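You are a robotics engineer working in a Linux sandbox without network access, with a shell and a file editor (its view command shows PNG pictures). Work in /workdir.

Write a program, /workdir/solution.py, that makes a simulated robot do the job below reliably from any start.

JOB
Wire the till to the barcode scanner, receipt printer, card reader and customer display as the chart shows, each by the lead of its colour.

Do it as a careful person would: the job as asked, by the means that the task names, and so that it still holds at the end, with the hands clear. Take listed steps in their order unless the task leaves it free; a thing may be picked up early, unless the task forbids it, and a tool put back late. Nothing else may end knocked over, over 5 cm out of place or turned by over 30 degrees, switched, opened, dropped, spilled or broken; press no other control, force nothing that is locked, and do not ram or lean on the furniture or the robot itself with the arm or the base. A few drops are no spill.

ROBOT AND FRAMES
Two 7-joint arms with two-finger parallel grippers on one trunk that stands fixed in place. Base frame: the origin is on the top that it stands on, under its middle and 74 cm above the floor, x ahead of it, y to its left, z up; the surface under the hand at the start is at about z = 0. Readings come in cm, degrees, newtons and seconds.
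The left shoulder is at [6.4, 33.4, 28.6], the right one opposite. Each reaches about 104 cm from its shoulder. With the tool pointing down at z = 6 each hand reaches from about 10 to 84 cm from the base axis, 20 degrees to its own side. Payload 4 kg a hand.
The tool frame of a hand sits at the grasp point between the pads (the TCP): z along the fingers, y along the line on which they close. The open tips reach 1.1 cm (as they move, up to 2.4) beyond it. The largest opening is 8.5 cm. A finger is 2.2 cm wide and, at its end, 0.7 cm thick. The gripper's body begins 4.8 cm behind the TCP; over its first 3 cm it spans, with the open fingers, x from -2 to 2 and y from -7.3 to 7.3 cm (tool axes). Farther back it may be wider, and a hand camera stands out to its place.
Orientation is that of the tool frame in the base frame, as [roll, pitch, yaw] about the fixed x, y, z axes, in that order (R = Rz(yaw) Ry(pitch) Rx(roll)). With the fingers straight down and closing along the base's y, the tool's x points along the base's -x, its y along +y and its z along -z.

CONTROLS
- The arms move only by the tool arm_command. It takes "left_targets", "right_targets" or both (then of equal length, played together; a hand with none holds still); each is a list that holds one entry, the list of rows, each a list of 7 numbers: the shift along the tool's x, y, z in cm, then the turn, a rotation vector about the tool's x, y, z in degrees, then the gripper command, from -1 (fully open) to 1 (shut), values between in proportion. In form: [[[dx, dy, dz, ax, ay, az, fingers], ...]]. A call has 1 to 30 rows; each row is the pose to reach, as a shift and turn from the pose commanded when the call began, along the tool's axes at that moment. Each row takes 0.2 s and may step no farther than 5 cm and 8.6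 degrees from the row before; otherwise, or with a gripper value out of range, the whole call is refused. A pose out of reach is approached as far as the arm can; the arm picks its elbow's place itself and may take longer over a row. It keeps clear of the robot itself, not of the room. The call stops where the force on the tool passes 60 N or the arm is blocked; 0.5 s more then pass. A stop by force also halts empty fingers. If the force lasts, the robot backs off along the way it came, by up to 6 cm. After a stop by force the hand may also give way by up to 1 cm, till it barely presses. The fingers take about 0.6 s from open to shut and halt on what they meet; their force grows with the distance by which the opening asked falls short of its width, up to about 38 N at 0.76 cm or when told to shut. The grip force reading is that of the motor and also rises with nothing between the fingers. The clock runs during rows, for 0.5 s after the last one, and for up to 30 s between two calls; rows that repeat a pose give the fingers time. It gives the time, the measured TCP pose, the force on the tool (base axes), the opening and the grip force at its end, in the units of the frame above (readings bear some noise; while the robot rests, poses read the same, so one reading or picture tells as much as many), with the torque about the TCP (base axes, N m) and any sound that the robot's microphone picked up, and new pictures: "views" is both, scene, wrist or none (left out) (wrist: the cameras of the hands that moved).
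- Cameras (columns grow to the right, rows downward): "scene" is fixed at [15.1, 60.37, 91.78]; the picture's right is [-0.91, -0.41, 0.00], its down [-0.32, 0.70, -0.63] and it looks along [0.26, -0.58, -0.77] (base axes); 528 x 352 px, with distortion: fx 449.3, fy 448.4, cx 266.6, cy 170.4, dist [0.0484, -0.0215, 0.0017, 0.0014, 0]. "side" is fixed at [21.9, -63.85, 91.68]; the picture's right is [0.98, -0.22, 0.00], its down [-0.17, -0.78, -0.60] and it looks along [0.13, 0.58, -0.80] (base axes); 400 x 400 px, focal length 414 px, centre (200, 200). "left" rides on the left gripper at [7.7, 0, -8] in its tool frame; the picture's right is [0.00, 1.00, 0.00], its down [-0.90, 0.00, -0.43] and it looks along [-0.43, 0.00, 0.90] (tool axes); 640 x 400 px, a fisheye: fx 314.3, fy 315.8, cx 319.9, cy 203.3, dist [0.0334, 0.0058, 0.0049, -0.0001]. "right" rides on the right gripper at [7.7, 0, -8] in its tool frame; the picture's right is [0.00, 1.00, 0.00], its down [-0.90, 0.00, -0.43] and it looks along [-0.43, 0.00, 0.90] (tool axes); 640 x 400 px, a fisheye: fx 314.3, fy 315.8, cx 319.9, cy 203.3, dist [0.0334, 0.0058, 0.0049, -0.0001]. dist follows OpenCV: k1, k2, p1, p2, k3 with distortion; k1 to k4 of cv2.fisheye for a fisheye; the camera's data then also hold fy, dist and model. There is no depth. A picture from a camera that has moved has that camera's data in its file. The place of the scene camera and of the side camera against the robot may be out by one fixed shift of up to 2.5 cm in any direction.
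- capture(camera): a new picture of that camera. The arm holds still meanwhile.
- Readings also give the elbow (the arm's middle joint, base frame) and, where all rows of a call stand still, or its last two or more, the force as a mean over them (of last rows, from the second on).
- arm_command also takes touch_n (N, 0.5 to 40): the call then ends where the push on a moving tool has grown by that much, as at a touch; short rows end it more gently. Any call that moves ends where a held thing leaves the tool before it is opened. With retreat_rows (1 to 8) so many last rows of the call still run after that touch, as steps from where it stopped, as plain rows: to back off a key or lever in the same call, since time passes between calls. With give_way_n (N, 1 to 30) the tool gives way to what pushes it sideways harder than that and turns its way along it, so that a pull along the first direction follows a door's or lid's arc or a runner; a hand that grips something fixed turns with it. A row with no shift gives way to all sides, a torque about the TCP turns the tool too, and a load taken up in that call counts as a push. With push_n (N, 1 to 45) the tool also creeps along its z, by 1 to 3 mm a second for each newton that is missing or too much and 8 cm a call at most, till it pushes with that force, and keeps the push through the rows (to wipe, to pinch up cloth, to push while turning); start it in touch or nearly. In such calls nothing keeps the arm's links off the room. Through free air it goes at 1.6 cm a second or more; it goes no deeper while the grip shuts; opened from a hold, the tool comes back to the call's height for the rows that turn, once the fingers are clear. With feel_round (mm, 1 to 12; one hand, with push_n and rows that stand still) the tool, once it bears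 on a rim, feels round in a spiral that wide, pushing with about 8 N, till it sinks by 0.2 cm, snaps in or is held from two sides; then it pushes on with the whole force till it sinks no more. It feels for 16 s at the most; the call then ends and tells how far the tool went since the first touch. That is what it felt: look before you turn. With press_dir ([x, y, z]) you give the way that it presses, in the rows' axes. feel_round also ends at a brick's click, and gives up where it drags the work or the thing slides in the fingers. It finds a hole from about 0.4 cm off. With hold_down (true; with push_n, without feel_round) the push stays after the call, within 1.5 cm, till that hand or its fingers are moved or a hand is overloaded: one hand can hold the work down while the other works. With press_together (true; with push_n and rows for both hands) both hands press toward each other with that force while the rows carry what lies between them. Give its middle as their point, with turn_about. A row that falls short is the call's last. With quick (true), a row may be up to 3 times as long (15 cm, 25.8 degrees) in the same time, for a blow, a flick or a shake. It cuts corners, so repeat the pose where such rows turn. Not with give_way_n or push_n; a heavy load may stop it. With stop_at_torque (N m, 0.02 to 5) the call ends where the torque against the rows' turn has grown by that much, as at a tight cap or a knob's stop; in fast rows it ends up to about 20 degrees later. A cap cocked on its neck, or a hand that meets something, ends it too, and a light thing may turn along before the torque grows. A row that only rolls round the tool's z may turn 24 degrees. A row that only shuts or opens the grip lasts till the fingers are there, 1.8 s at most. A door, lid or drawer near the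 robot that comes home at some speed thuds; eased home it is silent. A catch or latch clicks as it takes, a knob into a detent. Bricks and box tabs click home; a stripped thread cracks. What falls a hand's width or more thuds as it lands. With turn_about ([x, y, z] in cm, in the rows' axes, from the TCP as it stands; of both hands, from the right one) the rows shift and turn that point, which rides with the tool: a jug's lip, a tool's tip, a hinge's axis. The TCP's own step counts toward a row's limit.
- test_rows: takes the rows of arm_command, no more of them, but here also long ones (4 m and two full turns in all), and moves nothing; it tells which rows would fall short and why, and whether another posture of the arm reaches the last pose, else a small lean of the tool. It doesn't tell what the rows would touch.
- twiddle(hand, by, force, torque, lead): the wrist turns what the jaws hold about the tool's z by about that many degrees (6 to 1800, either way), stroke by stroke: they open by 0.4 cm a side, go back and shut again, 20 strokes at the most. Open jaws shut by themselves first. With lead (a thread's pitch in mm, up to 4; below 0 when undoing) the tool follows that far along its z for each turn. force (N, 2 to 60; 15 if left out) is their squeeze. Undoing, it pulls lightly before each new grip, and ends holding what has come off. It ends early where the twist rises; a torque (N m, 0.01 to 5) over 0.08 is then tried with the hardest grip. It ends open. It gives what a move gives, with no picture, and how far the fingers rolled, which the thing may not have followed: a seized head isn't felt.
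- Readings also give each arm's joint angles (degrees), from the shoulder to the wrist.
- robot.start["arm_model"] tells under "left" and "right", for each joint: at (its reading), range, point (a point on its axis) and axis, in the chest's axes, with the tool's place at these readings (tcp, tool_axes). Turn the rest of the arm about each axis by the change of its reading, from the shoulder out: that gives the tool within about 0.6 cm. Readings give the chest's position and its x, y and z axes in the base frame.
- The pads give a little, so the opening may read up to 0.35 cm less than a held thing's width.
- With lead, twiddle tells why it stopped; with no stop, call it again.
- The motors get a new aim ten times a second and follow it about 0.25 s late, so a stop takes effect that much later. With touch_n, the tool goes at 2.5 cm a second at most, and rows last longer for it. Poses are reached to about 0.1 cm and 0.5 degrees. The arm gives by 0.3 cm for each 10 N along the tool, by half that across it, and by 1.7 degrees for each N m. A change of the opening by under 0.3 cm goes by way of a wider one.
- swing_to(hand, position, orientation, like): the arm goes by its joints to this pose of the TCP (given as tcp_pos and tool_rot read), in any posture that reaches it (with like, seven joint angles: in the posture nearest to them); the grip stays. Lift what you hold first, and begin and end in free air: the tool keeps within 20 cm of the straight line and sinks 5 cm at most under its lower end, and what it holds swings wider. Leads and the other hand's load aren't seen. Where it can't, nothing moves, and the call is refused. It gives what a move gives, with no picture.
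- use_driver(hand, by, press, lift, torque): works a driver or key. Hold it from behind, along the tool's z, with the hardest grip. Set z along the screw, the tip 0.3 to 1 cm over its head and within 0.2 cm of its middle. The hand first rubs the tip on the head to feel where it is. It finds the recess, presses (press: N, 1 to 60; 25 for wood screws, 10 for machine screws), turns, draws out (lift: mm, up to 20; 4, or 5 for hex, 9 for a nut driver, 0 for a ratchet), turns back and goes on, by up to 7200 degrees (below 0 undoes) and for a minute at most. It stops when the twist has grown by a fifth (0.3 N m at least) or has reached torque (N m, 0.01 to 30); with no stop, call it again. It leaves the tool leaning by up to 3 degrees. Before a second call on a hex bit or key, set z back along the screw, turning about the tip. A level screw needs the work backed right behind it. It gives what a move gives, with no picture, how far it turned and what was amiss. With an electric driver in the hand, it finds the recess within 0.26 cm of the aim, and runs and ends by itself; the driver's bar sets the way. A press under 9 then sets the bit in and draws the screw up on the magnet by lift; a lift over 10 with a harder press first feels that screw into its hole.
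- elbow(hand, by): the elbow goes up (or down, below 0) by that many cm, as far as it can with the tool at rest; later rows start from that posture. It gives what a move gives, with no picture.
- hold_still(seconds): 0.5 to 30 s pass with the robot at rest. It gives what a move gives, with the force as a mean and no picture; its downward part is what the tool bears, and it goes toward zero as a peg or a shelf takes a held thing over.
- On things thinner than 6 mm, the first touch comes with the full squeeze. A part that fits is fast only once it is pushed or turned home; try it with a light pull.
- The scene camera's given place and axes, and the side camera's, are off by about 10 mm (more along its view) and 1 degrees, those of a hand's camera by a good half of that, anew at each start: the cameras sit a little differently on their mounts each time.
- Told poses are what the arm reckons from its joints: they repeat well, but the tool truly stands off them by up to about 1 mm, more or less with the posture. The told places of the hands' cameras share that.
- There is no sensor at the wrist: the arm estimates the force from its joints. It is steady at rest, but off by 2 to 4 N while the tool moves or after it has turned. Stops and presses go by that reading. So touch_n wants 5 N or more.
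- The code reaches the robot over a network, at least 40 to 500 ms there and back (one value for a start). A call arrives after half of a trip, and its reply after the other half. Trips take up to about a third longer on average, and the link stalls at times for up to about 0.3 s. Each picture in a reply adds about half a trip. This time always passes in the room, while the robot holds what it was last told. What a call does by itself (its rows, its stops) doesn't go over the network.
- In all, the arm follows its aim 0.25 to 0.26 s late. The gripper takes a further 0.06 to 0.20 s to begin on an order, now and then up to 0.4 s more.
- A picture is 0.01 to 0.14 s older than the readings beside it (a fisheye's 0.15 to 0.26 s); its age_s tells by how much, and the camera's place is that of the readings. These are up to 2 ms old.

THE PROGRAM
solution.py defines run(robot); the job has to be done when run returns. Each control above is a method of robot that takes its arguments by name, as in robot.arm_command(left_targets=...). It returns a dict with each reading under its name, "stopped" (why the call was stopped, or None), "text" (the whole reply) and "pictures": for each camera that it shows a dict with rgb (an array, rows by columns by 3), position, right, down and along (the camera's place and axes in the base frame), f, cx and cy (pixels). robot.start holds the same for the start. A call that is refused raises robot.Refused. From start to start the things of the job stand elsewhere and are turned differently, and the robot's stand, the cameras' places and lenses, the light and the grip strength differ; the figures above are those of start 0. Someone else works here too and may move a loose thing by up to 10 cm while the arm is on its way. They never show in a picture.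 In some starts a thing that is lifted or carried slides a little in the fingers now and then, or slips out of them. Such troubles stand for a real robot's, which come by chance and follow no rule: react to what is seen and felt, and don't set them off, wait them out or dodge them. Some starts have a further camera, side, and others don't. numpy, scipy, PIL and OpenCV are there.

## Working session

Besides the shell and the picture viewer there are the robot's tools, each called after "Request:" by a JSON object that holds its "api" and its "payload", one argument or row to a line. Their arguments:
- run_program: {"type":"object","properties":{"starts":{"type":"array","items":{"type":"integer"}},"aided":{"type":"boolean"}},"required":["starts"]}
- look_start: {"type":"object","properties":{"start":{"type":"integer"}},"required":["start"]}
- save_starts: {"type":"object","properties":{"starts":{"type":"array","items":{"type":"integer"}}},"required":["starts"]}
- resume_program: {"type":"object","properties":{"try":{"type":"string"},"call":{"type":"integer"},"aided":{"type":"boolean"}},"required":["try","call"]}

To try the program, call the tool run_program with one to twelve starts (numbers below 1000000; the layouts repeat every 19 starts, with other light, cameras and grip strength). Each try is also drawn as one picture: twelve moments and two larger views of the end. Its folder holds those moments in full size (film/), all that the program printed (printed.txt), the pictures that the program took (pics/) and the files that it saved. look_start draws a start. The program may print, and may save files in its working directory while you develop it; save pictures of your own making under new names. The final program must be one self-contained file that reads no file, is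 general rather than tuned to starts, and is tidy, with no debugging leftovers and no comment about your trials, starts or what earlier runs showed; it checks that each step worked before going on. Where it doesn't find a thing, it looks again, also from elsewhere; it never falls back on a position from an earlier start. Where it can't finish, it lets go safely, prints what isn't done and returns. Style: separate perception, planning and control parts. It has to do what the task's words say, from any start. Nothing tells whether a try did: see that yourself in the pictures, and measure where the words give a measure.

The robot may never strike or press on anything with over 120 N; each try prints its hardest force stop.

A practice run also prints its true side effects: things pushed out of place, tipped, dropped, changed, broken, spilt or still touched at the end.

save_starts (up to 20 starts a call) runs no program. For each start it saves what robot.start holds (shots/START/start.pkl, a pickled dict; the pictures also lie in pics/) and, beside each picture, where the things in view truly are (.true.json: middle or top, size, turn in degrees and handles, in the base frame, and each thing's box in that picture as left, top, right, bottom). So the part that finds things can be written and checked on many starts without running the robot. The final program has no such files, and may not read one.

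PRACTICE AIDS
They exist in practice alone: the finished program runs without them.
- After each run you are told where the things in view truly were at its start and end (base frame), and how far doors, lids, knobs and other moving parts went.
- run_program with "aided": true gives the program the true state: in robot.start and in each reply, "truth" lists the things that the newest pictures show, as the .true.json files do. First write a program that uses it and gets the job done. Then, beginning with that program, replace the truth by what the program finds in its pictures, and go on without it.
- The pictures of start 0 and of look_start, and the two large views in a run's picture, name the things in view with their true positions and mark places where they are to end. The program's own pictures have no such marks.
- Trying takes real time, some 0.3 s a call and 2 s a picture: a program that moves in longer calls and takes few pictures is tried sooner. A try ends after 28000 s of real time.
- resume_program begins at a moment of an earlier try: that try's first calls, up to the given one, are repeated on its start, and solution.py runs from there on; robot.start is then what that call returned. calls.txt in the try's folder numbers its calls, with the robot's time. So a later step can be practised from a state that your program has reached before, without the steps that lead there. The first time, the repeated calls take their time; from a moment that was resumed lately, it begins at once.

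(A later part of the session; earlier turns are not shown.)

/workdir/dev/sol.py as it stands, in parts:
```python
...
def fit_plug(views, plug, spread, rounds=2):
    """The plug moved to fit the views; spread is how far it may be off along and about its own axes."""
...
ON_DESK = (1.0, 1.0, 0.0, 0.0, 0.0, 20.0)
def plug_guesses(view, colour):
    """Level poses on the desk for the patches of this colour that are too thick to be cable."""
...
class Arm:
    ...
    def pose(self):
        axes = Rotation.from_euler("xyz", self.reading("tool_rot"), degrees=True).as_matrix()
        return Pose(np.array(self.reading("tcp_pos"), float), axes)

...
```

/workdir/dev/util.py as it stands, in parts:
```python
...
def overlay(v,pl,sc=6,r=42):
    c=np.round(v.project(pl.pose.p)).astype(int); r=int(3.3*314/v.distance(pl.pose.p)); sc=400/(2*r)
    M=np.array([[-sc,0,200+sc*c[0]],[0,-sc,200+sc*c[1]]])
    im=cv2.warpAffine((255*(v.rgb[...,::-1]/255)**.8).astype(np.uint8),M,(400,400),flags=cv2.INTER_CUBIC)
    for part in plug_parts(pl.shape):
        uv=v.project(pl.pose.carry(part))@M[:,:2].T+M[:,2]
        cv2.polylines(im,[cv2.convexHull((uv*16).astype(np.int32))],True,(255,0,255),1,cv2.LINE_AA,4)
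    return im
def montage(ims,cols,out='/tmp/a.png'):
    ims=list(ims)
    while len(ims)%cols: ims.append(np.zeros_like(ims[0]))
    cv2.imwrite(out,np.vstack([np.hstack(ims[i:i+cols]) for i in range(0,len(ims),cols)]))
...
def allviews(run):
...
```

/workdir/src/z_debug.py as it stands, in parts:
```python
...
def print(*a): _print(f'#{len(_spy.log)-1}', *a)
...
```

```bash
cd /workdir; cat src/e_bench.py src/f_kinematics.py src/g_grasps.py
```

```text
# ======================================================================================
# Perception: what is known of the desk
# ======================================================================================

def seated_pose(socket, short=0.0):
    """The pose of a plug that is home in the socket, or short of it by so much."""
    return level_pose(socket.p - (socket.shape.length / 2 + short) * ahead(socket.heading), socket.heading)


def combined(old, new):
    """Two measurements of one socket as one."""
    best, other = sorted((old, new), key=lambda s: s.error)
    share = best.error ** 2 / (best.error ** 2 + other.error ** 2)
    return replace(best, p=best.p + share * (other.p - best.p), views=old.views + new.views,
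                   heading=best.heading + share * float(wrap(other.heading - best.heading)))


class Bench:
    """The sockets and plugs seen so far, and which socket each end of each lead belongs in."""

    def __init__(self):
        self.sockets = []       # all that were seen, before they are told apart
        self.ports = {}         # (colour, TILL or DEVICE) -> Socket
        self.filled = set()     # the ports that hold their plug
        self.plugs = []         # the loose plugs

    def note_sockets(self, view):
        for socket in find_sockets(view):
            twins = [s for s in self.sockets if np.linalg.norm(s.p - socket.p) < 2.5]
            self.sockets = [s for s in self.sockets if s not in twins] + [reduce(combined, twins, socket)]

    def till_sockets(self):
        """The plain sockets that stand side by side on one front, with that front's heading."""
        plain = [s for s in self.sockets if s.stripe is None]

        def row_of(socket):
            places = seated_pose(socket).local([s.p for s in plain]) - (socket.shape.length / 2, 0.0, 0.0)
            return [s for s, (x, y, _) in zip(plain, places) if abs(x) < 0.8 + 0.06 * abs(y) and abs(y) < 21.0]

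        row = max(map(row_of, plain), key=len, default=[])
        if len(row) < len(COLOURS):
            return row
        row = sorted(row, key=lambda s: s.error)[:len(COLOURS)]
        points = np.array([s.p for s in row])
        normal = np.linalg.svd(points[:, :2] - points[:, :2].mean(axis=0))[2][1]
        normal *= np.sign(normal @ ahead(row[0].heading)[:2])
        return [replace(s, heading=float(np.degrees(np.arctan2(normal[1], normal[0])))) for s in row]

    def device_socket(self, colour):
        matching = (s for s in self.sockets if s.stripe == colour and s.shape == SHAPES[colour])
        return min(matching, key=lambda s: s.error, default=None)

    def work_out_wiring(self):
        """Pairs each device with the till's socket that bears the same word. False if unsure."""
        till, devices = self.till_sockets(), [self.device_socket(colour) for colour in COLOURS]
        if len(till) < len(COLOURS) or None in devices:
            return False
        words = {s: label_of(s) for s in till + devices}
        ranking = sorted(((sum(likeness(words[t], words[d]) for t, d in zip(order, devices)), order)
                          for order in permutations(till)
                          if all(t.shape == d.shape for t, d in zip(order, devices))), key=lambda r: -r[0])
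        if len(ranking) < 2 or ranking[0][0] - ranking[1][0] < 0.3:
            return False
        for colour, socket, device in zip(COLOURS, ranking[0][1], devices):
            self.ports[colour, TILL], self.ports[colour, DEVICE] = socket, device
        self.plugs = [plug for plug in self.plugs if self.before_row(plug.pose.p)]
        return True

    def open_ports(self, colour=None):
        return [port for port in self.ports if port not in self.filled and colour in (None, port[0])]

    def before_row(self, point):
        """Whether a point lies on the robot's side of the appliances' backs, and in none of them."""
        if not self.ports:
            return True
        till = self.ports[COLOURS[0], TILL]
        return (point - till.p) @ ahead(till.heading) < 10.0 and self.clearance(point[None]) > 0.0

    def clearance(self, points):
        """The least distance of the points from the till and the devices."""
        least = np.inf
        for (colour, end), socket in self.ports.items():
            width, setback, height = TILL_OUTLINE if end == TILL else DEVICE_OUTLINES[colour]
            local = np.abs(level_pose(socket.p * (1, 1, 0), socket.heading).local(points) - (DEPTH, 0.0, 0.0))
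            for box in ((DEPTH, width / 2, FRONT_HEIGHT), (DEPTH - setback, width / 2, height)):
                beyond = local - box
                least = min(least, np.where(beyond.max(axis=-1) > 0, np.linalg.norm(np.maximum(beyond, 0), axis=-1),
                                            beyond.max(axis=-1)).min())
        return least

    def note_plugs(self, view):
        """Takes in the loose plugs that the view shows, and forgets those that it should have shown."""
        for colour in COLOURS:
            seated = [seated_pose(self.ports[port]).p for port in self.filled if port[0] == colour]
            kept = []
            found = sorted(find_plugs(view, colour), key=lambda plug: -plug.score)
            hidden = [plug for plug in self.plugs if plug.colour == colour and not shows(view, plug)]
            for plug in found + hidden:
                if (self.before_row(plug.pose.p) and not any(in_line(view, plug.pose.p, p) for p in seated)
                        and all(np.linalg.norm(plug.pose.p - other.pose.p) > 1.2 for other in kept)):
                    kept.append(plug)
            limit = 2 - len(seated) if self.ports else None
            self.plugs = [plug for plug in self.plugs if plug.colour != colour] + kept[:limit]

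    def forget(self, plug):
        self.plugs = [other for other in self.plugs if other is not plug]


def shows(view, plug):
    """Whether the view has the plug's place in plain sight."""
    return view.distance(plug.pose.p) < 36.0 and view.sees(plug.pose.carry(np.concatenate(plug_parts(plug.shape)))).all()


def in_line(view, a, b):
    """Whether a lies about on the camera's line of sight to b."""
    ray = (b - view.pose.p) / view.distance(b)
    return np.linalg.norm(np.cross(a - view.pose.p, ray)) < 1.6

# ======================================================================================
# Planning: postures of the arms
# ======================================================================================

SIDE = {"left": 1.0, "right": -1.0}
SHOULDER = np.array([6.0, 33.0, 28.6])
UPPER_ARM, FOREARM, WRIST_TO_TCP = 42.08, 31.43, 30.95
JOINT_LOW = np.array([-175.0, -126.0, -175.0, 2.0, -175.0, -117.0, -175.0])
JOINT_HIGH = np.array([175.0, 126.0, 175.0, 145.0, 175.0, 117.0, 175.0])
SWIVELS = np.arange(-50.0, 71.0, 5.0)       # of the elbow about the line from shoulder to wrist; + is outward
PARK, HUB = np.array([27.0, 45.0, 30.0]), np.array([34.0, 18.0, 34.0])      # for the left hand


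def on_side(hand, point):
    return np.asarray(point, float) * (1.0, SIDE[hand], 1.0)


def other_hand(hand):
    return HANDS[1 - HANDS.index(hand)]


def mirrored(joints, bend):
    """The same posture with a bending joint folded the other way and its neighbours turned round."""
    joints = joints.copy()
    joints[:, bend] *= -1.0
    joints[:, [bend - 1, bend + 1]] += 180.0
    return wrap(joints)


def postures(hand, pose):
    """All joint angles that reach the pose, and for each a cost that grows near the joints' limits."""
    side, shoulder = SIDE[hand], on_side(hand, SHOULDER)
    wrist = pose.p - WRIST_TO_TCP * pose.R[:, 2]
    span = np.linalg.norm(wrist - shoulder)
    if (not UPPER_ARM - FOREARM < span < UPPER_ARM + FOREARM
            or np.linalg.norm((pose.p - on_side(other_hand(hand), PARK))[:2]) < 20.0):
        return np.zeros((1, 7)), np.full(1, np.inf)
    axis = (wrist - shoulder) / span
    up = UP - axis[2] * axis
    up /= np.linalg.norm(up)
    along = (UPPER_ARM ** 2 - FOREARM ** 2 + span ** 2) / (2 * span)
    swivel = np.radians(SWIVELS)[:, None]
    elbow = shoulder + along * axis + np.sqrt(UPPER_ARM ** 2 - along ** 2) * (
        np.cos(swivel) * up + side * np.sin(swivel) * np.cross(up, axis))
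    frame, angles = Rotation.identity(len(SWIVELS)), []
    for link in (elbow - shoulder, wrist - elbow, pose.R[:, 2]):
        x, y, z = frame.apply(link, inverse=True).T
        angles += [np.arctan2(y, x), np.arctan2(np.hypot(x, y), z)]
        frame = frame * Rotation.from_euler("ZY", np.column_stack(angles[-2:]))
    x, y, _ = frame.apply(-pose.R[:, 0], inverse=True).T
    joints = np.degrees(np.column_stack(angles + [np.arctan2(y, x)])) * (-side, 1, side, 1, side, 1, side)
    for bend in (1, 5):
        joints = np.concatenate([joints, mirrored(joints, bend)])
    margin = np.minimum(joints - JOINT_LOW, JOINT_HIGH - joints) * (1, 1, 1, 2.5, 1, 1, 1)
    cost = np.sum(np.maximum(25.0 - margin, 0.0) ** 2, axis=1) / 100.0 + np.tile((SWIVELS - 10.0) ** 2 / 2500.0, 4)
    from_post = np.linalg.norm(np.linspace(elbow, wrist, 5)[..., :2], axis=-1).min(axis=0)
    allowed = (margin.min(axis=1) > 7.0) & np.tile((elbow[:, 2] > 32.0) & (from_post > 12.0), 4)
    return joints, np.where(allowed, cost, np.inf)


def plan_postures(hand, poses, start=None, near=None, end=None, spin=False):
    """The cheapest unbroken chain of postures through the poses, and its cost (inf if there is none).

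    It joins on to the joint angles start and end, or else begins as close to near as is cheap.
    With spin, the hand may turn the long way round, as only an empty one can.
    """
    stages = [postures(hand, pose) for pose in poses]
    if start is not None:
        stages.insert(0, (np.array([start]), np.zeros(1)))
    if end is not None:
        stages[-1] = (np.array([end]), np.zeros(1))
    total, choices = stages[0][1], []
    if near is not None:
        total = total + 0.01 * np.abs(stages[0][0] - near).sum(axis=1)
    for (before, _), (after, cost) in zip(stages, stages[1:]):
        change = np.abs(after[:, None] - before[None]) * (1, 1, 1, 1, 1, 1, 0.15 if spin else 1)
        totals = total + np.where(change.max(axis=2) < 60.0, np.sum(change ** 2, axis=2) / 2500.0, np.inf)
        choices.append(totals.argmin(axis=1))
        total = totals.min(axis=1) + cost
    picks = [total.argmin()]
    for choice in reversed(choices):
        picks.insert(0, choice[picks[0]])
    return [joints[pick] for (joints, _), pick in zip(stages, picks)][-len(poses):], float(total.min())


def line(start, goal):
    """Poses along the straight way, from the first after the start up to the goal."""
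    way = start.step_to(goal)
    count = int(max(1, np.ceil(np.linalg.norm(way[:3]) / 12.0), np.ceil(np.linalg.norm(way[3:]) / 30.0)))
    return [start.nudged(way * k / count) for k in range(1, count + 1)]


def through(*poses):
    """The straight ways from each pose to the next as one list, the first pose included."""
    return [poses[0]] + [pose for a, b in zip(poses, poses[1:]) for pose in line(a, b)]


def at_height(pose, z):
    return pose.shifted((z - pose.p[2]) * UP)


@dataclass
class Assignment:
    """A hand for a route, and the posture to begin it in."""
    hand: str
    joints: np.ndarray
    cost: float


def assign(route, now):
    """The hand that best follows the route, given both arms' joint angles now; None if neither can."""
    plans = {hand: plan_postures(hand, route, near=now[hand]) for hand in now}
    hand = min(plans, key=lambda h: plans[h][1])
    chain, cost = plans[hand]
    return Assignment(hand, chain[0], cost) if np.isfinite(cost) else None

# ======================================================================================
# Planning: grasps, routes and the order of work
# ======================================================================================

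TRAVEL_HEIGHT = 18.0
STATIONS = (-0.35, -0.1, -0.7, -1.0, -1.3)      # of the pads along a plug that is to be plugged in
CROWDED = 0.12                                  # cm2 of other things that bar a grasp


@dataclass
class Grasp:
    """Where the pads close: a level frame on the desk, with x along what they grip."""
    frame: Pose
    width: float
    opening: float
    crowding: float = 0.0

    @property
    def tool(self):
        gap = 0.2 if self.width > 1.0 else 0.07
        return tool_pose(self.frame.p + (finger_reach(self.width) + gap) * UP, self.frame.heading)


def footprint(plug, along=0.0):
    return level_pose(plug.pose.p * (1, 1, 0) + along * ahead(plug.pose.heading), plug.pose.heading)


def body_grasps(plug):
    """The grasps by which a plug can be plugged in, the best first."""
    width = plug.shape.width
    return [Grasp(footprint(plug, station), width, width + slack) for slack in (1.6, 1.1, 0.75) for station in STATIONS]


def handling_grasps(plug, cable):
    """All grasps by which a plug can be moved about: its body, its boot or cable, its tip."""
    shape = plug.shape
    rear = [Grasp(frame, 2 * CABLE_RADIUS, opening) for frame in cable for opening in (2.4, 1.6)]
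    front = [Grasp(footprint(plug, station), shape.width, shape.width + 0.9) for station in (0.6, 1.2, 1.8)]
    return body_grasps(plug) + rear[:24] + front + rear[24:]


@cache
def hand_outline(opening):
    """Points on the edges of the fingers, the gripper's body and its camera, in the tool frame."""
    half, tip = opening / 2, finger_reach(opening)
    z, x, y = np.array([(-24.0, 4.6, 4.6), (-9.5, 4.0, 4.6), (-9.0, 2.0, 6.7), (-7.2, 2.0, max(6.7, half + 3.0)),
                        (tip - 5.1, 1.9, half + 3.15), (tip - 4.3, 1.4, half + 2.8), (tip - 3.3, 1.1, half + 1.5),
                        (tip, 1.1, half + 0.75)]).T
    zs = np.r_[np.arange(z[0], -9.0, 2.0), np.arange(-9.0, tip, 0.5), tip]
    body = [np.column_stack([a * np.interp(zs, z, x), b * np.interp(zs, z, y), zs])
            for a, b in grid([-1, 1], [-1, -0.5, 0, 0.5, 1])]
    return np.concatenate(body + [grid([5.0, 7.5, 10.0], [-2.3, 0.0, 2.3], [-12.0, -9.0, -6.5])])


def room(bench, tool, opening):
    return bench.clearance(tool.carry(hand_outline(opening)))


def taken_area(views, frame, xs, ys, ignored=None):
    """How much of a patch of desk no view shows to be clear; the ignored colour counts as clear."""
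    zs = np.arange(0.15, 2.6, 0.3)
    points = frame.carry(grid(np.arange(*xs, 0.2), np.arange(*ys, 0.12), zs))
    taken = np.ones(len(points), bool)
    for view in views:
        uv = view.project(points)
        thing = remap(view.things, uv) > 0.5
        if ignored is not None:
            thing &= remap(view.near_colour[ignored], uv) < 0.15
        taken &= thing | (remap(view.free, uv) < 0.99)
    return taken.reshape(-1, len(zs)).any(axis=1).sum() * 0.2 * 0.12


def crowding(views, grasp, colour):
    """The area of things where the fingers come down, and of other leads where they close."""
    half, xs = grasp.opening / 2, (-PAD_HALF - 0.2, PAD_HALF + 0.21)
    inner = min(grasp.width / 2 + 0.25, half - 0.1) if grasp.width > 1.0 else 0.0
    return sum(taken_area(views, grasp.frame, xs, sorted(side * np.array(ys)), ignored)
               for side in (-1, 1) for ys, ignored in (((half - 0.05, half + 0.9), None), ((inner, half), colour)))


def rated(bench, views, grasps, colour):
    """Those of the grasps for which the hand has room, with their crowding."""
    for grasp in grasps:
        if room(bench, grasp.tool, grasp.opening) > 0.25:
            yield replace(grasp, crowding=crowding(views, grasp, colour))


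def clear_grasp(bench, views, plug):
    """The best grasp for plugging in; None if the plug is hemmed in or a lead lies across it."""
    shape = plug.shape
    others = [view.sample(view.colour[c], plug.pose.carry(grid(np.arange(-1.0, shape.length / 2 + shape.tip, 0.1),
                                                               [0.0], [shape.height / 2]))).max()
              for c in COLOURS if c != plug.colour for view in views[:1]]
    if max(others) > 0.6:
        return None
    return next((g for g in rated(bench, views, body_grasps(plug), plug.colour) if g.crowding < CROWDED), None)


def overhead_pose(plug):
    """The hand at travel height with its camera nearly straight above the plug."""
    return tool_pose(footprint(plug, 4.0).p + TRAVEL_HEIGHT * UP, plug.pose.heading)


def socket_view_pose(socket, aside=0.0, back=7.0, height=TRAVEL_HEIGHT, lean=15.0):
    """The hand before and above the socket, which it sees below its fingers."""
    spot = socket.p * (1, 1, 0) - back * ahead(socket.heading) + aside * leftward(socket.heading)
    return tool_pose(spot + height * UP, socket.heading, lean)


def plugging_route(plug, socket):
    """The tool's way from above the plug, down to it and on to the socket."""
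    tool = body_grasps(plug)[0].tool
    home = seated_pose(socket) @ plug.pose.inverse() @ tool
    return through(overhead_pose(plug), tool, at_height(tool, 12.0), socket_view_pose(socket), home)


def task_cost(bench, plug, port, now):
    """How little it suits to put this plug into this port next."""
    socket, colour = bench.ports[port], plug.colour
    seat, task = seated_pose(socket), assign(plugging_route(plug, socket), now)
    cost = 0.1 * min(task.cost if task else np.inf, 40.0) + 0.05 * np.linalg.norm(plug.pose.p - socket.p)
    if not any(room(bench, grasp.tool, grasp.opening) > 0.25 for grasp in body_grasps(plug)):
        cost += 4.0
    elif plug.view is not None and clear_grasp(bench, [plug.view], plug) is None:
        cost += 1.5
    if len(bench.open_ports(colour)) == 1:
        cost -= 10.0
    far_end = bench.ports[colour, DEVICE if port[1] == TILL else TILL]
    for other in bench.plugs:
        x, y, _ = seat.local(other.pose.p)
        if other.colour != colour:
            cost += np.exp(-(y / 3.0) ** 2 - (x / 12.0) ** 2)
        else:
            cost += 1.0 * (plug.pose.local(other.pose.p)[1] * seat.local(far_end.p)[1] < 0.0)
            cost -= 2.5 * (bench.clearance(other.pose.p[None]) < 7.0)
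    return cost


def rated_spots(bench, views, plug, grasp, frames):
    """Places to which the grasp could take the plug, the clearest and nearest first: (frame, plug there)."""
    spots = []
    for frame in frames:
        there = replace(plug, pose=frame @ grasp.frame.inverse() @ plug.pose)
        space = min(room(bench, replace(grasp, frame=frame).tool, grasp.opening),
                    room(bench, body_grasps(there)[0].tool, 3.3) - 1.5)
        if space > 0.5 and bench.before_row(there.pose.p):
            taken = (taken_area(views, footprint(there), (-2.6, 2.8), (-2.4, 2.4), plug.colour)
                     + taken_area(views, frame, (-1.4, 1.4), (-1.6, 1.6), plug.colour))
            spots.append((taken + 0.1 * np.linalg.norm(frame.p - grasp.frame.p), frame, there))
    return [(frame, there) for _, frame, there in sorted(spots, key=lambda spot: spot[0])]


def spots_before_till(bench):
    """Level frames all over the desk before the till, facing it."""
    centre = np.mean([bench.ports[colour, TILL].p for colour in COLOURS], axis=0) * (1, 1, 0)
    till = level_pose(centre, bench.ports[COLOURS[0], TILL].heading)
    return [till.nudged([x, y, 0, 0, 0, 0]) for x, y in grid(np.arange(-25.0, -8.0, 3.0), np.arange(-24.0, 25.0, 3.0))]


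def shifting_route(plug, grasp, frame):
    """The tool's way to draw a plug out from under what lies on it, and to lay it down at the frame."""
    start, goal = grasp.tool, replace(grasp, frame=frame).tool
    draw = 3.0 if plug.pose.local(grasp.frame.p)[0] > 0.3 else -3.0
    lift = np.clip(0.35 * np.linalg.norm(goal.p - start.p), 2.0, 10.0) * UP
    return [start, start.shifted(draw * ahead(grasp.frame.heading) + 1.2 * UP), goal.shifted(lift), goal]


def plan_shift(bench, views, plug, socket, now):
    """How to move a plug to where it can be taken to its socket: (grasp, route, assignment) or None."""
    grasps = rated(bench, views, handling_grasps(plug, trace_cable(views[0], plug)), plug.colour)
    for grasp in sorted(grasps, key=lambda g: max(g.crowding, CROWDED))[:8]:
        way = 1.0 if plug.pose.local(grasp.frame.p)[0] > 0.3 else -1.0
        nearby = [grasp.frame.nudged([way * x, y * x, 0, 0, 0, way * y * 30.0])
                  for x, y in grid(np.arange(4.0, 12.1, 1.0), np.arange(-0.75, 0.76, 0.25))]
        for frames in (nearby, spots_before_till(bench)):
            for frame, there in rated_spots(bench, views, plug, grasp, frames)[:6]:
                route = shifting_route(plug, grasp, frame)
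                task = assign(through(at_height(route[0], TRAVEL_HEIGHT), *route), now)
                if task is not None and assign(plugging_route(there, socket), now) is not None:
                    return grasp, route, task
    return None


def plan_rake(bench, views, plug, now):
    """How to scrape a plug away from a front with the shut fingers: (route, assignment) or None."""
    socket = min(bench.ports.values(), key=lambda s: np.linalg.norm(s.p - plug.pose.p))
    inward, options = ahead(socket.heading), []
    spots = [(footprint(plug, x).p, r) for x, r in ((0.0, plug.shape.width / 2), (-2.5, BOOT[2]))]
    spots += [(frame.p, CABLE_RADIUS) for frame in trace_cable(views[0], plug)[1:10:2]]
    for (rank, (spot, radius)), short in product(enumerate(spots), np.arange(0.0, 1.6, 0.15)):
        tips = spot + (radius + PAD_HALF + 0.25 - short) * inward + 0.3 * UP
        start = tool_pose(tips, socket.heading, 10.0).nudged([0, 0, -finger_reach(0.0), 0, 0, 0])
        if room(bench, start, 0.0) > 0.15:
            swept = taken_area(views, level_pose(spot, socket.heading), (-4.0, 2.8), (-1.0, 1.0), plug.colour)
            options.append((3.0 * short + 0.2 * rank + swept, start))
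    pull = np.clip(8.0 - bench.clearance(plug.pose.p[None]), 3.0, 7.0)
    for _, start in sorted(options, key=lambda option: option[0])[:4]:
        route = [start, start.shifted(-pull * inward)]
        task = assign(through(at_height(start, TRAVEL_HEIGHT), *route), now)
        if task is not None:
            return route, task
    return None
```

```bash
cd /workdir; cat src/h_arms.py src/i_job.py src/z_debug.py; cat dev/util.py dev/pics.py dev/times.py
```

```text
# ======================================================================================
# Control: the arms
# ======================================================================================

WIDE_OPEN = 8.54


class Setback(Exception):
    """A step that didn't work out; the job goes on from a fresh look."""


class Rig:
    """The robot: its two arms, its latest readings and what it has heard."""

    def __init__(self, robot):
        self.robot, self.reply, self.sounds = robot, robot.start, []
        self.arms = {hand: Arm(self, hand) for hand in HANDS}

    def call(self, control, **arguments):
        """Runs a control; True if it ran to its end."""
        try:
            self.reply = getattr(self.robot, control)(**arguments)
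        except self.robot.Refused as refusal:
            raise Setback(f"{control} was refused: {refusal}") from None
        self.sounds.append(str(self.reply.get("heard") or ""))
        return not self.reply["stopped"]

    @property
    def joints(self):
        return {hand: arm.joints for hand, arm in self.arms.items()}

    def take(self, task, route):
        """The assigned arm, brought to the start of its route, with the other one out of the way."""
        arm, idle = self.arms[task.hand], self.arms[other_hand(task.hand)]
        if min(SIDE[task.hand] * (pose.p[1] - idle.pose.p[1]) for pose in [arm.pose, *route]) < 32.0:
            idle.park()
        arm.travel(route[0], task.joints)
        return arm


class Arm:
    def __init__(self, rig, hand):
        self.rig, self.hand = rig, hand
        self.asked_opening = WIDE_OPEN
        self.camera = None

    def reading(self, name):
        return self.rig.reply[f"{self.hand}_{name}"]

    @property
    def pose(self):
        axes = Rotation.from_euler("xyz", self.reading("tool_rot"), degrees=True).as_matrix()
        return Pose(np.array(self.reading("tcp_pos"), float), axes)

    @property
    def joints(self):
        return np.array(self.reading("joint angles"), float)

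    @property
    def opening(self):
        return self.reading("width")

    def move(self, goal=None, opening=None, step=2.0, rest=2, **options):
        """Straight to the goal, step cm a row, then rest rows still. False if it was stopped."""
        if opening is not None:
            self.asked_opening = opening
        fingers = float(np.clip(1.0 - 2.0 * self.asked_opening / WIDE_OPEN, -1.0, 1.0))
        way = np.zeros(6) if goal is None else self.pose.step_to(goal)
        count = max(np.linalg.norm(way[:3]) / step, np.linalg.norm(way[3:]) / 6.0)
        count = int(min(np.ceil(count), 30 - rest))
        shares = [k / count for k in range(1, count + 1)] + [1.0] * rest
        rows = [[*map(float, way * share), fingers] for share in shares]
        return self.rig.call("arm_command", **{f"{self.hand}_targets": [rows], "views": "none", **options})

    def reach(self, goal, **options):
        """A move that has to arrive."""
        if not self.move(goal, **options) or np.linalg.norm(self.pose.p - goal.p) > 1.0:
            raise Setback(f"the {self.hand} hand was held up on its way")

    def swing(self, poses, chain):
        """By the joints along planned postures, in as few swings as keep the tool near its way."""
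        for pose, joints, following in zip(poses, chain, [*chain[1:], None]):
            if following is None or np.abs(following - self.joints)[:6].max() > 45.0:
                angles = Rotation.from_matrix(pose.R).as_euler("xyz", degrees=True)
                if not self.rig.call("swing_to", hand=self.hand, position=pose.p.tolist(),
                                     orientation=angles.tolist(), like=joints.tolist()):
                    raise Setback(f"the {self.hand} arm was stopped: {self.rig.reply['stopped']}")

    def carry(self, goal, then=None):
        """Takes what the hand holds to the goal, in a posture from which it can go on to then."""
        route = line(self.pose, goal) + [goal]
        chain, cost = plan_postures(self.hand, route + (line(goal, then) if then else []), start=self.joints)
        if not np.isfinite(cost):
            raise Setback(f"the {self.hand} arm has no way to carry this")
        self.swing(route, chain[:len(route)])

    def rise(self, z=TRAVEL_HEIGHT):
        if self.pose.p[2] < z - 1.0:
            self.move(at_height(self.pose, z), step=4.0, rest=0)

    def travel(self, goal, joints=None):
        """Takes the empty hand to a goal at travel height or above; it changes posture at its hub."""
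        self.rise()
        route = line(self.pose, goal) + [goal] * 2
        chain, cost = plan_postures(self.hand, route, start=self.joints, end=joints, spin=True)
        if not np.isfinite(cost):
            hub = tool_pose(on_side(self.hand, HUB), SIDE[self.hand] * 30.0)
            route = through(hub, goal)
            chain, cost = plan_postures(self.hand, route, near=self.joints, end=joints, spin=True)
            if not np.isfinite(cost):
                raise Setback(f"the {self.hand} hand can't get to {goal.p.round()}")
            self.move(replace(self.pose, p=hub.p), step=4.0, rest=0)
            self.swing(route[:1], chain[:1])
        self.swing(route, chain)

    def park(self):
        """Out to its own side, turned whichever way is least trouble."""
        spot = on_side(self.hand, PARK)
        if np.linalg.norm(self.pose.p - spot) > 3.0:
            self.rise()
            goals = [tool_pose(spot, heading) for heading in range(0, 360, 45)]
            self.travel(min(goals, key=lambda g: plan_postures(self.hand, line(self.pose, g), start=self.joints)[1]))

    def picture(self):
        self.move(views="wrist")
        return self.rig.reply["pictures"][self.hand]

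    def look(self):
        return View(self.picture(), self.camera, self.opening)

# ======================================================================================
# Control: the job
# ======================================================================================

MOST_STEPS = 40


class Wiring:
    def __init__(self, robot):
        self.rig, self.bench = Rig(robot), Bench()
        self.failures = Counter()

    # ---- finding things ----

    def look_from(self, pose):
        """A view by the hand that gets there best; None if neither does."""
        task = assign([pose], self.rig.joints)
        return None if task is None else self.rig.take(task, [pose]).look()

    def first_look(self, arm):
        """Looks over the hand's half of the desk, and finds the camera's place from the fingers."""
        shots = [(self.rig.robot.start["pictures"][arm.hand], arm.pose)]
        for place in ((30.0, 22.0, 24.0), (26.0, 26.0, 20.0), (30.0, 18.0, 30.0)):
            arm.travel(tool_pose(on_side(arm.hand, place), 0.0, 8.0))
            shots.insert(0, (arm.picture(), arm.pose))
            arm.camera = calibrate_camera(shots)
            if arm.camera is not None:
                return View(shots[0][0], arm.camera, arm.opening)
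        raise Setback(f"the {arm.hand} camera doesn't show its fingers clearly")

    def survey(self):
        """Finds the eight sockets and which of them belong together."""
        bench = self.bench
        for arm in sorted(self.rig.arms.values(), key=lambda arm: abs(arm.pose.p[1])):
            view = self.first_look(arm)
            bench.note_sockets(view)
            bench.note_plugs(view)
        looked = []
        for _ in range(16):
            if bench.work_out_wiring():
                return
            looked.append(next_row_view(bench, looked))
            view = self.look_from(looked[-1])
            print("row view", looked[-1].p.round(), len(bench.sockets), view is not None)
            if view is not None:
                bench.note_sockets(view)
        raise Setback("the sockets and their labels weren't all found")

    def search_plugs(self, enough):
        """Looks over the desk before the row until enough() says so."""
        till = self.bench.ports[COLOURS[0], TILL]
        for aside, back in ((0, 14), (22, 14), (-22, 14), (10, 26), (-10, 26), (42, 14), (-42, 14), (8, 6), (-8, 6)):
            if enough():
                return
            view = self.look_from(socket_view_pose(till, aside, back, height=24.0, lean=-5.0))
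            if view is not None:
                self.bench.note_plugs(view)

    def check_ports(self):
        """Looks at every plugged port, and reopens those whose plug isn't home."""
        pass

    # ---- taking a plug ----

    def look_down_on(self, arm, plug):
        """The plug as the hand sees it now from above."""
        self.bench.note_plugs(arm.look())
        for seen in self.bench.plugs:
            way = plug.pose.step_to(seen.pose)
            if seen.colour == plug.colour and seen is not plug and np.linalg.norm(way[:3]) < 2.5 and abs(way[5]) < 25.0:
                return seen
        self.bench.forget(plug)
        raise Setback(f"the {plug.colour} plug isn't where it was")

    def close_on(self, arm, grasp):
        arm.reach(at_height(grasp.tool, 6.0), opening=grasp.opening, step=3.0)
        arm.reach(grasp.tool, step=0.5, touch_n=10.0)
        arm.move(opening=0.0, rest=1)

    def pick(self, arm, plug, grasp):
        """Grips the plug's body after a closer look; gives the plug in the tool frame."""
        arm.reach(at_height(grasp.tool, 8.5), opening=grasp.opening)
        views = [plug.view, arm.look()]
        seen = fit_plug(views[1:], plug, ON_DESK)
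        if seen.score < 0.55 or np.linalg.norm(seen.pose.p - plug.pose.p) > 0.8:
            self.bench.note_plugs(views[1])
            raise Setback(f"the {plug.colour} plug has moved")
        plug = fit_plug(views, seen, ON_DESK)
        lie = fit_plug(views, plug, (1.0, 1.0, 0.5, 0.0 if plug.shape.round else 20.0, 20.0, 20.0))
        grasp = clear_grasp(self.bench, views, plug) or grasp
        print("  lie", plug.pose.step_to(lie.pose).round(2), round(plug.score, 2), round(lie.score, 2), "crowd", round(grasp.crowding, 2), round(grasp.opening, 2), plug.pose.local(grasp.frame.p).round(2))
        self.close_on(arm, grasp)
        if not -0.4 < arm.opening - grasp.width < 0.15:
            raise Setback(f"the grip on the {plug.colour} plug is {arm.opening} cm wide")
        x, _, z = arm.pose.local(plug.pose.p)
        arm.look()
        return Plug(plug.colour, Pose(np.array([x, 0.0, z]), turn([0.0, 180.0, 0.0])))

    def free(self, plug, port):
        """Moves a plug that can't be taken to its socket from where it lies."""
        bench, views, now = self.bench, [plug.view], self.rig.joints
        cornered = not any(room(bench, grasp.tool, grasp.opening) > 0.25 for grasp in body_grasps(plug))
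        rake = plan_rake(bench, views, plug, now) if cornered else None
        shift = None if rake else plan_shift(bench, views, plug, bench.ports[port], now)
        if rake:
            (start, end), task = rake
            print("  rake", start.p.round(2), end.p.round(2), task.hand)
            arm = self.rig.take(task, [at_height(start, TRAVEL_HEIGHT), end])
            arm.reach(start.shifted(2.5 * UP), opening=0.0, step=3.0)
            arm.move(start, step=0.4, touch_n=6.0)
            arm.move(end, step=0.6, touch_n=15.0)
            arm.move(arm.pose.shifted(0.4 * (start.p - end.p) / np.linalg.norm(start.p - end.p)), rest=0)
            arm.move(at_height(arm.pose, 8.0), opening=0.5, rest=0)
        elif shift:
            grasp, route, task = shift
            print("  shift", plug.pose.step_to(grasp.frame).round(1), grasp.opening, round(grasp.crowding, 2), grasp.frame.p.round(1), route[-1].p.round(1), task.hand)
            arm = self.rig.take(task, [at_height(route[0], TRAVEL_HEIGHT), *route])
            self.close_on(arm, grasp)
            print("  width", arm.opening)
            if arm.opening < 0.1:
                raise Setback(f"the fingers missed the {plug.colour} lead")
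            arm.reach(route[1], step=0.8, rest=0)
            arm.reach(route[2], step=1.5, rest=0)
            arm.move(route[3].shifted(0.1 * UP), step=0.6, touch_n=8.0)
            arm.move(opening=arm.opening + 1.2, rest=1)
            plug = replace(plug, pose=route[3] @ route[0].inverse() @ plug.pose)
        else:
            raise Setback(f"there is no way to get at the {plug.colour} plug")
        view = self.look_from(overhead_pose(plug))
        if view is not None:
            bench.note_plugs(view)

    # ---- plugging in ----

    def sight_socket(self, arm, port):
        """Measures the port's socket anew from above."""
        socket = self.bench.ports[port]
        seen = measure_socket(arm.look(), socket)
        print("  sight", socket.p.round(2), round(socket.heading, 1), seen and (seen.p.round(2), round(seen.heading, 1), round(seen.error, 2)))
        if seen is not None and port[1] == DEVICE:
            self.bench.ports[port] = combined(socket, seen)

    def line_up(self, arm, held, socket):
        """Brings the plug before the socket, and measures the hole from there."""
        front = seated_pose(socket, held.shape.tip + 1.4) @ held.pose.inverse()
        arm.reach(front.nudged([0.0, 0.3 * arm.camera.true.p[1], 0.0, 0.0, 0.0, 0.0]), step=1.5)
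        view = arm.look()
        seen = measure_between_fingers(view, socket, replace(held, pose=view.tool @ held.pose))
        print("  line up", seen and seated_pose(socket).step_to(seated_pose(seen)).round(2))
        if seen is None:
            raise Setback(f"the {held.colour} plug's socket isn't where it was")
        return seen

    def push_home(self, arm, held, socket):
        """Pushes the plug in until it snaps; a loose device first slides back against the rail."""
        for short, step in ((held.shape.tip + 0.3, 0.5), (held.shape.tip - 0.3, 0.2)):
            arm.move(seated_pose(socket, short) @ held.pose.inverse(), step=step)
        way = arm.pose.R.T @ ahead(socket.heading)
        for _ in range(4):
            before = arm.pose
            arm.move(rest=8, push_n=20.0, press_dir=way.tolist())
            print("  push", seated_pose(socket).step_to(arm.pose @ held.pose).round(2), arm.reading("contact_force"), self.rig.sounds[-1])
            if "snap" in self.rig.sounds[-1]:
                return True
            if np.linalg.norm(arm.pose.p - before.p) < 0.15:
                break
        return False

    def plug_in(self, arm, held, port):
        bench, socket = self.bench, self.bench.ports[port]
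        arm.reach(at_height(arm.pose, 12.0), step=2.0, rest=0)
        arm.carry(socket_view_pose(socket, 3.0), then=seated_pose(socket) @ held.pose.inverse())
        self.sight_socket(arm, port)
        socket = bench.ports[port]
        arm.reach(seated_pose(socket, 3.5).shifted(5.0 * UP) @ held.pose.inverse(), step=3.0, rest=0)
        socket = self.line_up(arm, held, socket)
        if not self.push_home(arm, held, socket):
            arm.look()
            arm.move(arm.pose.shifted(-9.0 * ahead(socket.heading)), step=1.0)
            raise Setback("no snap")
        home = arm.pose @ held.pose
        bench.ports[port] = replace(socket, p=socket.p + ((home.p - seated_pose(socket).p) * (1, 1, 0)))
        bench.filled.add(port)
        arm.move(opening=held.shape.width + 1.2, rest=1)
        arm.move(arm.pose.shifted(6.0 * UP - 0.8 * ahead(socket.heading)), step=2.0, rest=0)
        arm.move(socket_view_pose(socket, 0.0, 9.0, 22.0, -8.0), step=4.0, rest=0)
        bench.note_plugs(arm.look())

    def connect(self, plug, port):
        """One step toward having this plug in this port."""
        route = plugging_route(plug, self.bench.ports[port])
        task = assign(route, self.rig.joints)
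        print(port, plug.pose.p.round(1), round(plug.pose.heading), task and (task.hand, round(task.cost, 1), task.joints.round()))
        if task is None:
            view = self.look_from(overhead_pose(plug))
            return self.free(plug if view is None else fit_plug([view], plug, ON_DESK), port)
        arm = self.rig.take(task, route)
        plug = self.look_down_on(arm, plug)
        grasp = clear_grasp(self.bench, [plug.view], plug)
        if grasp is None:
            return self.free(plug, port)
        held = self.pick(arm, plug, grasp)
        self.bench.forget(plug)
        self.plug_in(arm, held, port)

    def let_go(self):
        for arm in self.rig.arms.values():
            if arm.asked_opening == 0.0:
                if arm.opening > 0.15:
                    arm.move(at_height(arm.pose, 2.7), step=1.0, touch_n=8.0)
                arm.move(opening=arm.opening + 1.2, rest=1)
            arm.rise()

    def step(self):
        bench = self.bench

        def tasks():
            return [(plug, port) for plug in bench.plugs for port in bench.open_ports(plug.colour)]

        def all_known():
            return len(bench.plugs) >= len(bench.open_ports())

        self.search_plugs(all_known)
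        if not tasks():
            raise Setback("no loose plug is in sight")
        plug, port = min(tasks(), key=lambda t: task_cost(bench, *t, self.rig.joints) + 3.0 * self.failures[t[1]])
        try:
            self.connect(plug, port)
        except Setback:
            self.failures[port] += 1
            raise

    def work(self):
        self.survey()
        for port, s in self.bench.ports.items():
            print(port, s.p.round(2), round(s.heading, 1), round(s.error, 2))
        for _ in range(16):
            if not self.bench.open_ports():
                return
            try:
                self.step()
            except Setback as setback:
                print("  SETBACK", setback)
                self.let_go()
                if sum(self.failures.values()) > 4 or "no loose" in str(setback):
                    return


def next_row_view(bench, looked):
    """From where to look next along the row of appliances, as far as its line is known."""
    if not bench.sockets:
        return tool_pose((28.0, 0.0, 24.0), 35.0 * (len(looked) % 3 - 1), 10.0)
    best = min(bench.sockets, key=lambda s: s.error)
    row = replace(best, heading=float(np.median([s.heading for s in bench.sockets])))
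    good = [seated_pose(row).local(s.p)[1] for s in bench.sockets if s.error < 0.12]
    known = [seated_pose(row).local(s.p)[1] for s in bench.sockets]
    before = [seated_pose(row).local(pose.p)[1] for pose in looked]

    def need(aside):
        unseen = min([abs(aside - y) for y in good] + [12.0])
        beyond = max(aside - max(known), min(known) - aside, 0.0)
        return unseen - 0.7 * max(beyond - 10.0, 0.0) - sum(max(14.0 - abs(aside - y), 0.0) for y in before)

    return socket_view_pose(row, max(np.arange(-90.0, 91.0, 2.0), key=need), back=9.0)


def run(robot):
    job = Wiring(robot)
    try:
        job.work()
    except Setback as setback:
        print("Stopped:", setback)
    job.let_go()
    print("open:", job.bench.open_ports())


import pickle as _pk, time as _t, traceback as _tb
_run = run
class _Spy:
    def __init__(s, r):
        s.r = r; s.start = r.start; s.Refused = r.Refused; s.log = [s.slim(r.start, 'start', {})]
    def slim(s, rep, name, kw):
        d = {k: v for k, v in rep.items() if k != 'pictures'}
        d['pictures'] = {h: {k: v for k, v in p.items() if k != 'rgb'} for h, p in (rep.get('pictures') or {}).items()}
        d['call'] = (name, kw); d['wall'] = _t.time()
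        return d
    def __getattr__(s, name):
        def f(**kw):
            rep = getattr(s.r, name)(**kw); s.log.append(s.slim(rep, name, kw))
            if rep.get('heard') or rep['stopped']: _print(f'      #{len(s.log)-1}', name, rep.get('heard'), rep['stopped'])
            return rep
        return f
_print = print
_spy = None
def print(*a): _print(f'#{len(_spy.log)-1}', *a)
def run(robot):
    global _spy
    np.set_printoptions(suppress=True, linewidth=200)
    _spy = _Spy(robot); t0 = _t.time()
    try:
        _run(_spy)
    except Exception:
        _print(_tb.format_exc())
    _print('wall', round(_t.time() - t0), 'cpu', round(_t.process_time()), 'sim', _spy.log[-1]['time'], 'calls', len(_spy.log), 'pics', sum(len(r['pictures']) for r in _spy.log))
    _pk.dump(_spy.log, open('slim.pkl', 'wb'))
import sys,pickle,time; sys.path[:0]=['dev']
from sol import *
def tp(r,h): return Pose(np.array(r[h+'_tcp_pos']),Rotation.from_euler('xyz',r[h+'_tool_rot'],degrees=True).as_matrix())
def views(L,h,cam=None):
    R=[r for r in L if r.get('pictures') and h in r['pictures']]
    cam=cam or calibrate_camera([(r['pictures'][h],tp(r,h)) for r in R if r[h+'_width']>8.4][:6])
    V=[View(r['pictures'][h],cam,r[h+'_width']) for r in R]
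    for v,r in zip(V,R): v.reply=r
    return V
def load(run): return pickle.load(open(f'runs/{run}/log.pkl','rb'))
NM={FLAT:'F',BLOCK:'B',BARREL:'O'}
def overlay(v,pl,sc=6,r=42):
    c=np.round(v.project(pl.pose.p)).astype(int); r=int(3.3*314/v.distance(pl.pose.p)); sc=400/(2*r)
    M=np.array([[-sc,0,200+sc*c[0]],[0,-sc,200+sc*c[1]]])
    im=cv2.warpAffine((255*(v.rgb[...,::-1]/255)**.8).astype(np.uint8),M,(400,400),flags=cv2.INTER_CUBIC)
    for part in plug_parts(pl.shape):
        uv=v.project(pl.pose.carry(part))@M[:,:2].T+M[:,2]
        cv2.polylines(im,[cv2.convexHull((uv*16).astype(np.int32))],True,(255,0,255),1,cv2.LINE_AA,4)
    return im
def montage(ims,cols,out='/tmp/a.png'):
    ims=list(ims)
    while len(ims)%cols: ims.append(np.zeros_like(ims[0]))
    cv2.imwrite(out,np.vstack([np.hstack(ims[i:i+cols]) for i in range(0,len(ims),cols)]))
import glob,os
def slim(run):
    d=glob.glob(f'runs/{int(run):03d}_*')[0]
    L=pickle.load(open(d+'/slim.pkl','rb')); files=sorted(glob.glob(d+'/pics/*.png'))
    files=[f for f in files if not os.path.basename(f).startswith('000_')]
    for i,r in enumerate(L):
        for h,p in r['pictures'].items():
            f=f'{d}/pics/000_{h}.png' if i==0 else files.pop(0)
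            assert h in os.path.basename(f),(f,h,i)
            p['file']=f
    return L
def rgbify(L):
    for r in L:
        for p in r['pictures'].values():
            if os.path.exists(p['file']): p['rgb']=cv2.imread(p['file'])[...,::-1].copy()
    return L
def allviews(run):
    L=rgbify(slim(run)); V={}
    for h in HANDS:
        R=[(i,r) for i,r in enumerate(L) if h in r['pictures'] and 'rgb' in r['pictures'][h]]
        if len(R)<2: continue
        cam=calibrate_camera([(r['pictures'][h],tp(r,h)) for i,r in R if r[h+'_width']>8.4][:3])
        for i,r in R:
            v=View(r['pictures'][h],cam,r[h+'_width']); v.reply=r; v.hand=h; V[i]=v
    return L,dict(sorted(V.items()))
from util import *
# pics.py run cols scale calls...
L=slim(sys.argv[1]); cols=int(sys.argv[2]); sc=float(sys.argv[3]); ims=[]
ids=[int(a) for a in sys.argv[4:] if '-' not in a]+[i for a in sys.argv[4:] if '-' in a for i in range(int(a.split('-')[0]),min(len(L),int(a.split('-')[1])+1))]
for i in sorted(ids):
    for h,p in L[i]['pictures'].items():
        if not os.path.exists(p['file']): continue
        im=cv2.imread(p['file'])
        if h in HANDS: im=im[::-1,::-1]
        im=cv2.resize((255*(im/255)**.8).astype(np.uint8),(int(640*sc),int(400*sc)),interpolation=cv2.INTER_CUBIC if sc>1 else cv2.INTER_AREA)
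        cv2.putText(im,f'#{i} {h}',(5,18),0,0.6,(0,255,255),2); ims.append(im)
montage(ims,cols)
from util import *
L=slim(sys.argv[1]); A=[];y=[]
for i,(a,b) in enumerate(zip(L,L[1:]),1):
    n,kw=b['call']; dt=b['time']-a['time']; dw=b['wall']-a['wall']
    h=kw.get('hand') or ('left' if 'left_targets' in kw else 'right')
    A.append([1,dt,len(b['pictures'])]); y.append(dw)
    if len(sys.argv)>2 and i<int(sys.argv[2]): print(i,n[:5],h,f'{dt:.1f} {dw:.1f}',b[h+'_tcp_pos'],round(tool_heading(tp(b,h))),np.round(b[h+'_joint angles']).astype(int),'pic' if b['pictures'] else '',{k:v for k,v in kw.items() if k in('touch_n','push_n')} or '')
A=np.array(A); print(np.linalg.lstsq(A,y,rcond=None)[0], 'swing',sum(a[1] for a,r in zip(A,L[1:]) if r['call'][0]=='swing_to'),'touch',sum(a[1] for a,r in zip(A,L[1:]) if 'touch_n' in r['call'][1]),'all',A[:,1].sum())
```

```bash
cd /workdir; cat dev/tplan.py; cat > dev/t65.py <<'E'
from util import *
L,V=allviews(7)
v=V[65]
for t in v.reply['truth']:
    if 'green' in str(t.get('name','')) : print(t)
G=plug_guesses(v,'green'); ims=[]
for g in G:
    p=fit_plug([v],g,ON_DESK); print(g.pose.p.round(1),round(g.pose.heading),'->',p.pose.p.round(2),round(p.pose.heading),round(p.score,2))
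    ims.append(overlay(v,p))
im=cv2.resize(v.rgb[::-1,::-1,::-1].astype(np.uint8),(640,400)); ims.append(im[:,120:520].copy())
montage(ims,4)
E
python dev/t65.py
```

```text
from util import *
import sol
L,V=allviews(7); b=Bench()
for i,v in V.items():
    if i<=20: b.note_sockets(v)
print(b.work_out_wiring())
now={h:np.array(L[0][h+'_joint angles']) for h in HANDS}
for i,c in ((65,'green'),(214,'blue'),(214,'green')):
    b.filled={('green',TILL)} if i==65 else {('green',TILL),('red',TILL),('red',DEVICE),('yellow',TILL),('yellow',DEVICE)}
    b.plugs=[]; b.note_plugs(V[i]); print([(p.colour,p.pose.p.round(1),round(p.score,2)) for p in b.plugs])
    for p in b.plugs:
        if p.colour!=c: continue
        t=time.time(); g=clear_grasp(b,[p.view],p); s=plan_shift(b,[p.view],p,b.ports[c,DEVICE],now)
        print(i,c,p.pose.p.round(1),g and g.opening,s and (p.pose.step_to(s[0].frame).round(1),s[0].crowding,s[1][-1].p.round(1),s[2]),time.time()-t, plan_rake(b,[p.view],p,now)[0][0].p)
{'name': 'green lead', 'centre': [34.9, -1.5, 0.9], 'corners': [[39.4, -18.8, 2.8], [42.0, 5.3, 0.8], [31.0, 9.1, 0.2], [34.5, -16.4, 2.0]], 'top_z': 2.9}
{'name': 'green plug', 'centre': [41.6, -18.7, 2.8], 'size': [1.2, 1.2, 4.8], 'yaw': -90.0, 'tilt': 90, 'foot_top_z': [2.2, 3.5]}
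{'name': 'green plug', 'centre': [32.3, -5.5, 0.6], 'size': [1.2, 1.2, 4.8], 'yaw': -149.0, 'tilt': 90, 'foot_top_z': [-0.1, 1.3]}
[ 43.9 -20.5   0.6] -20 -> [ 42.55 -20.26   0.6 ] 0 0.9
[ 43.  -20.2   0.6] 170 -> [ 42.39 -20.23   0.6 ] 177 0.49
[32.4 -5.8  0.6] -60 -> [32.37 -5.7   0.6 ] -58 0.58
[31.8 -4.9  0.6] 130 -> [31.8  -4.89  0.6 ] 128 0.59
```

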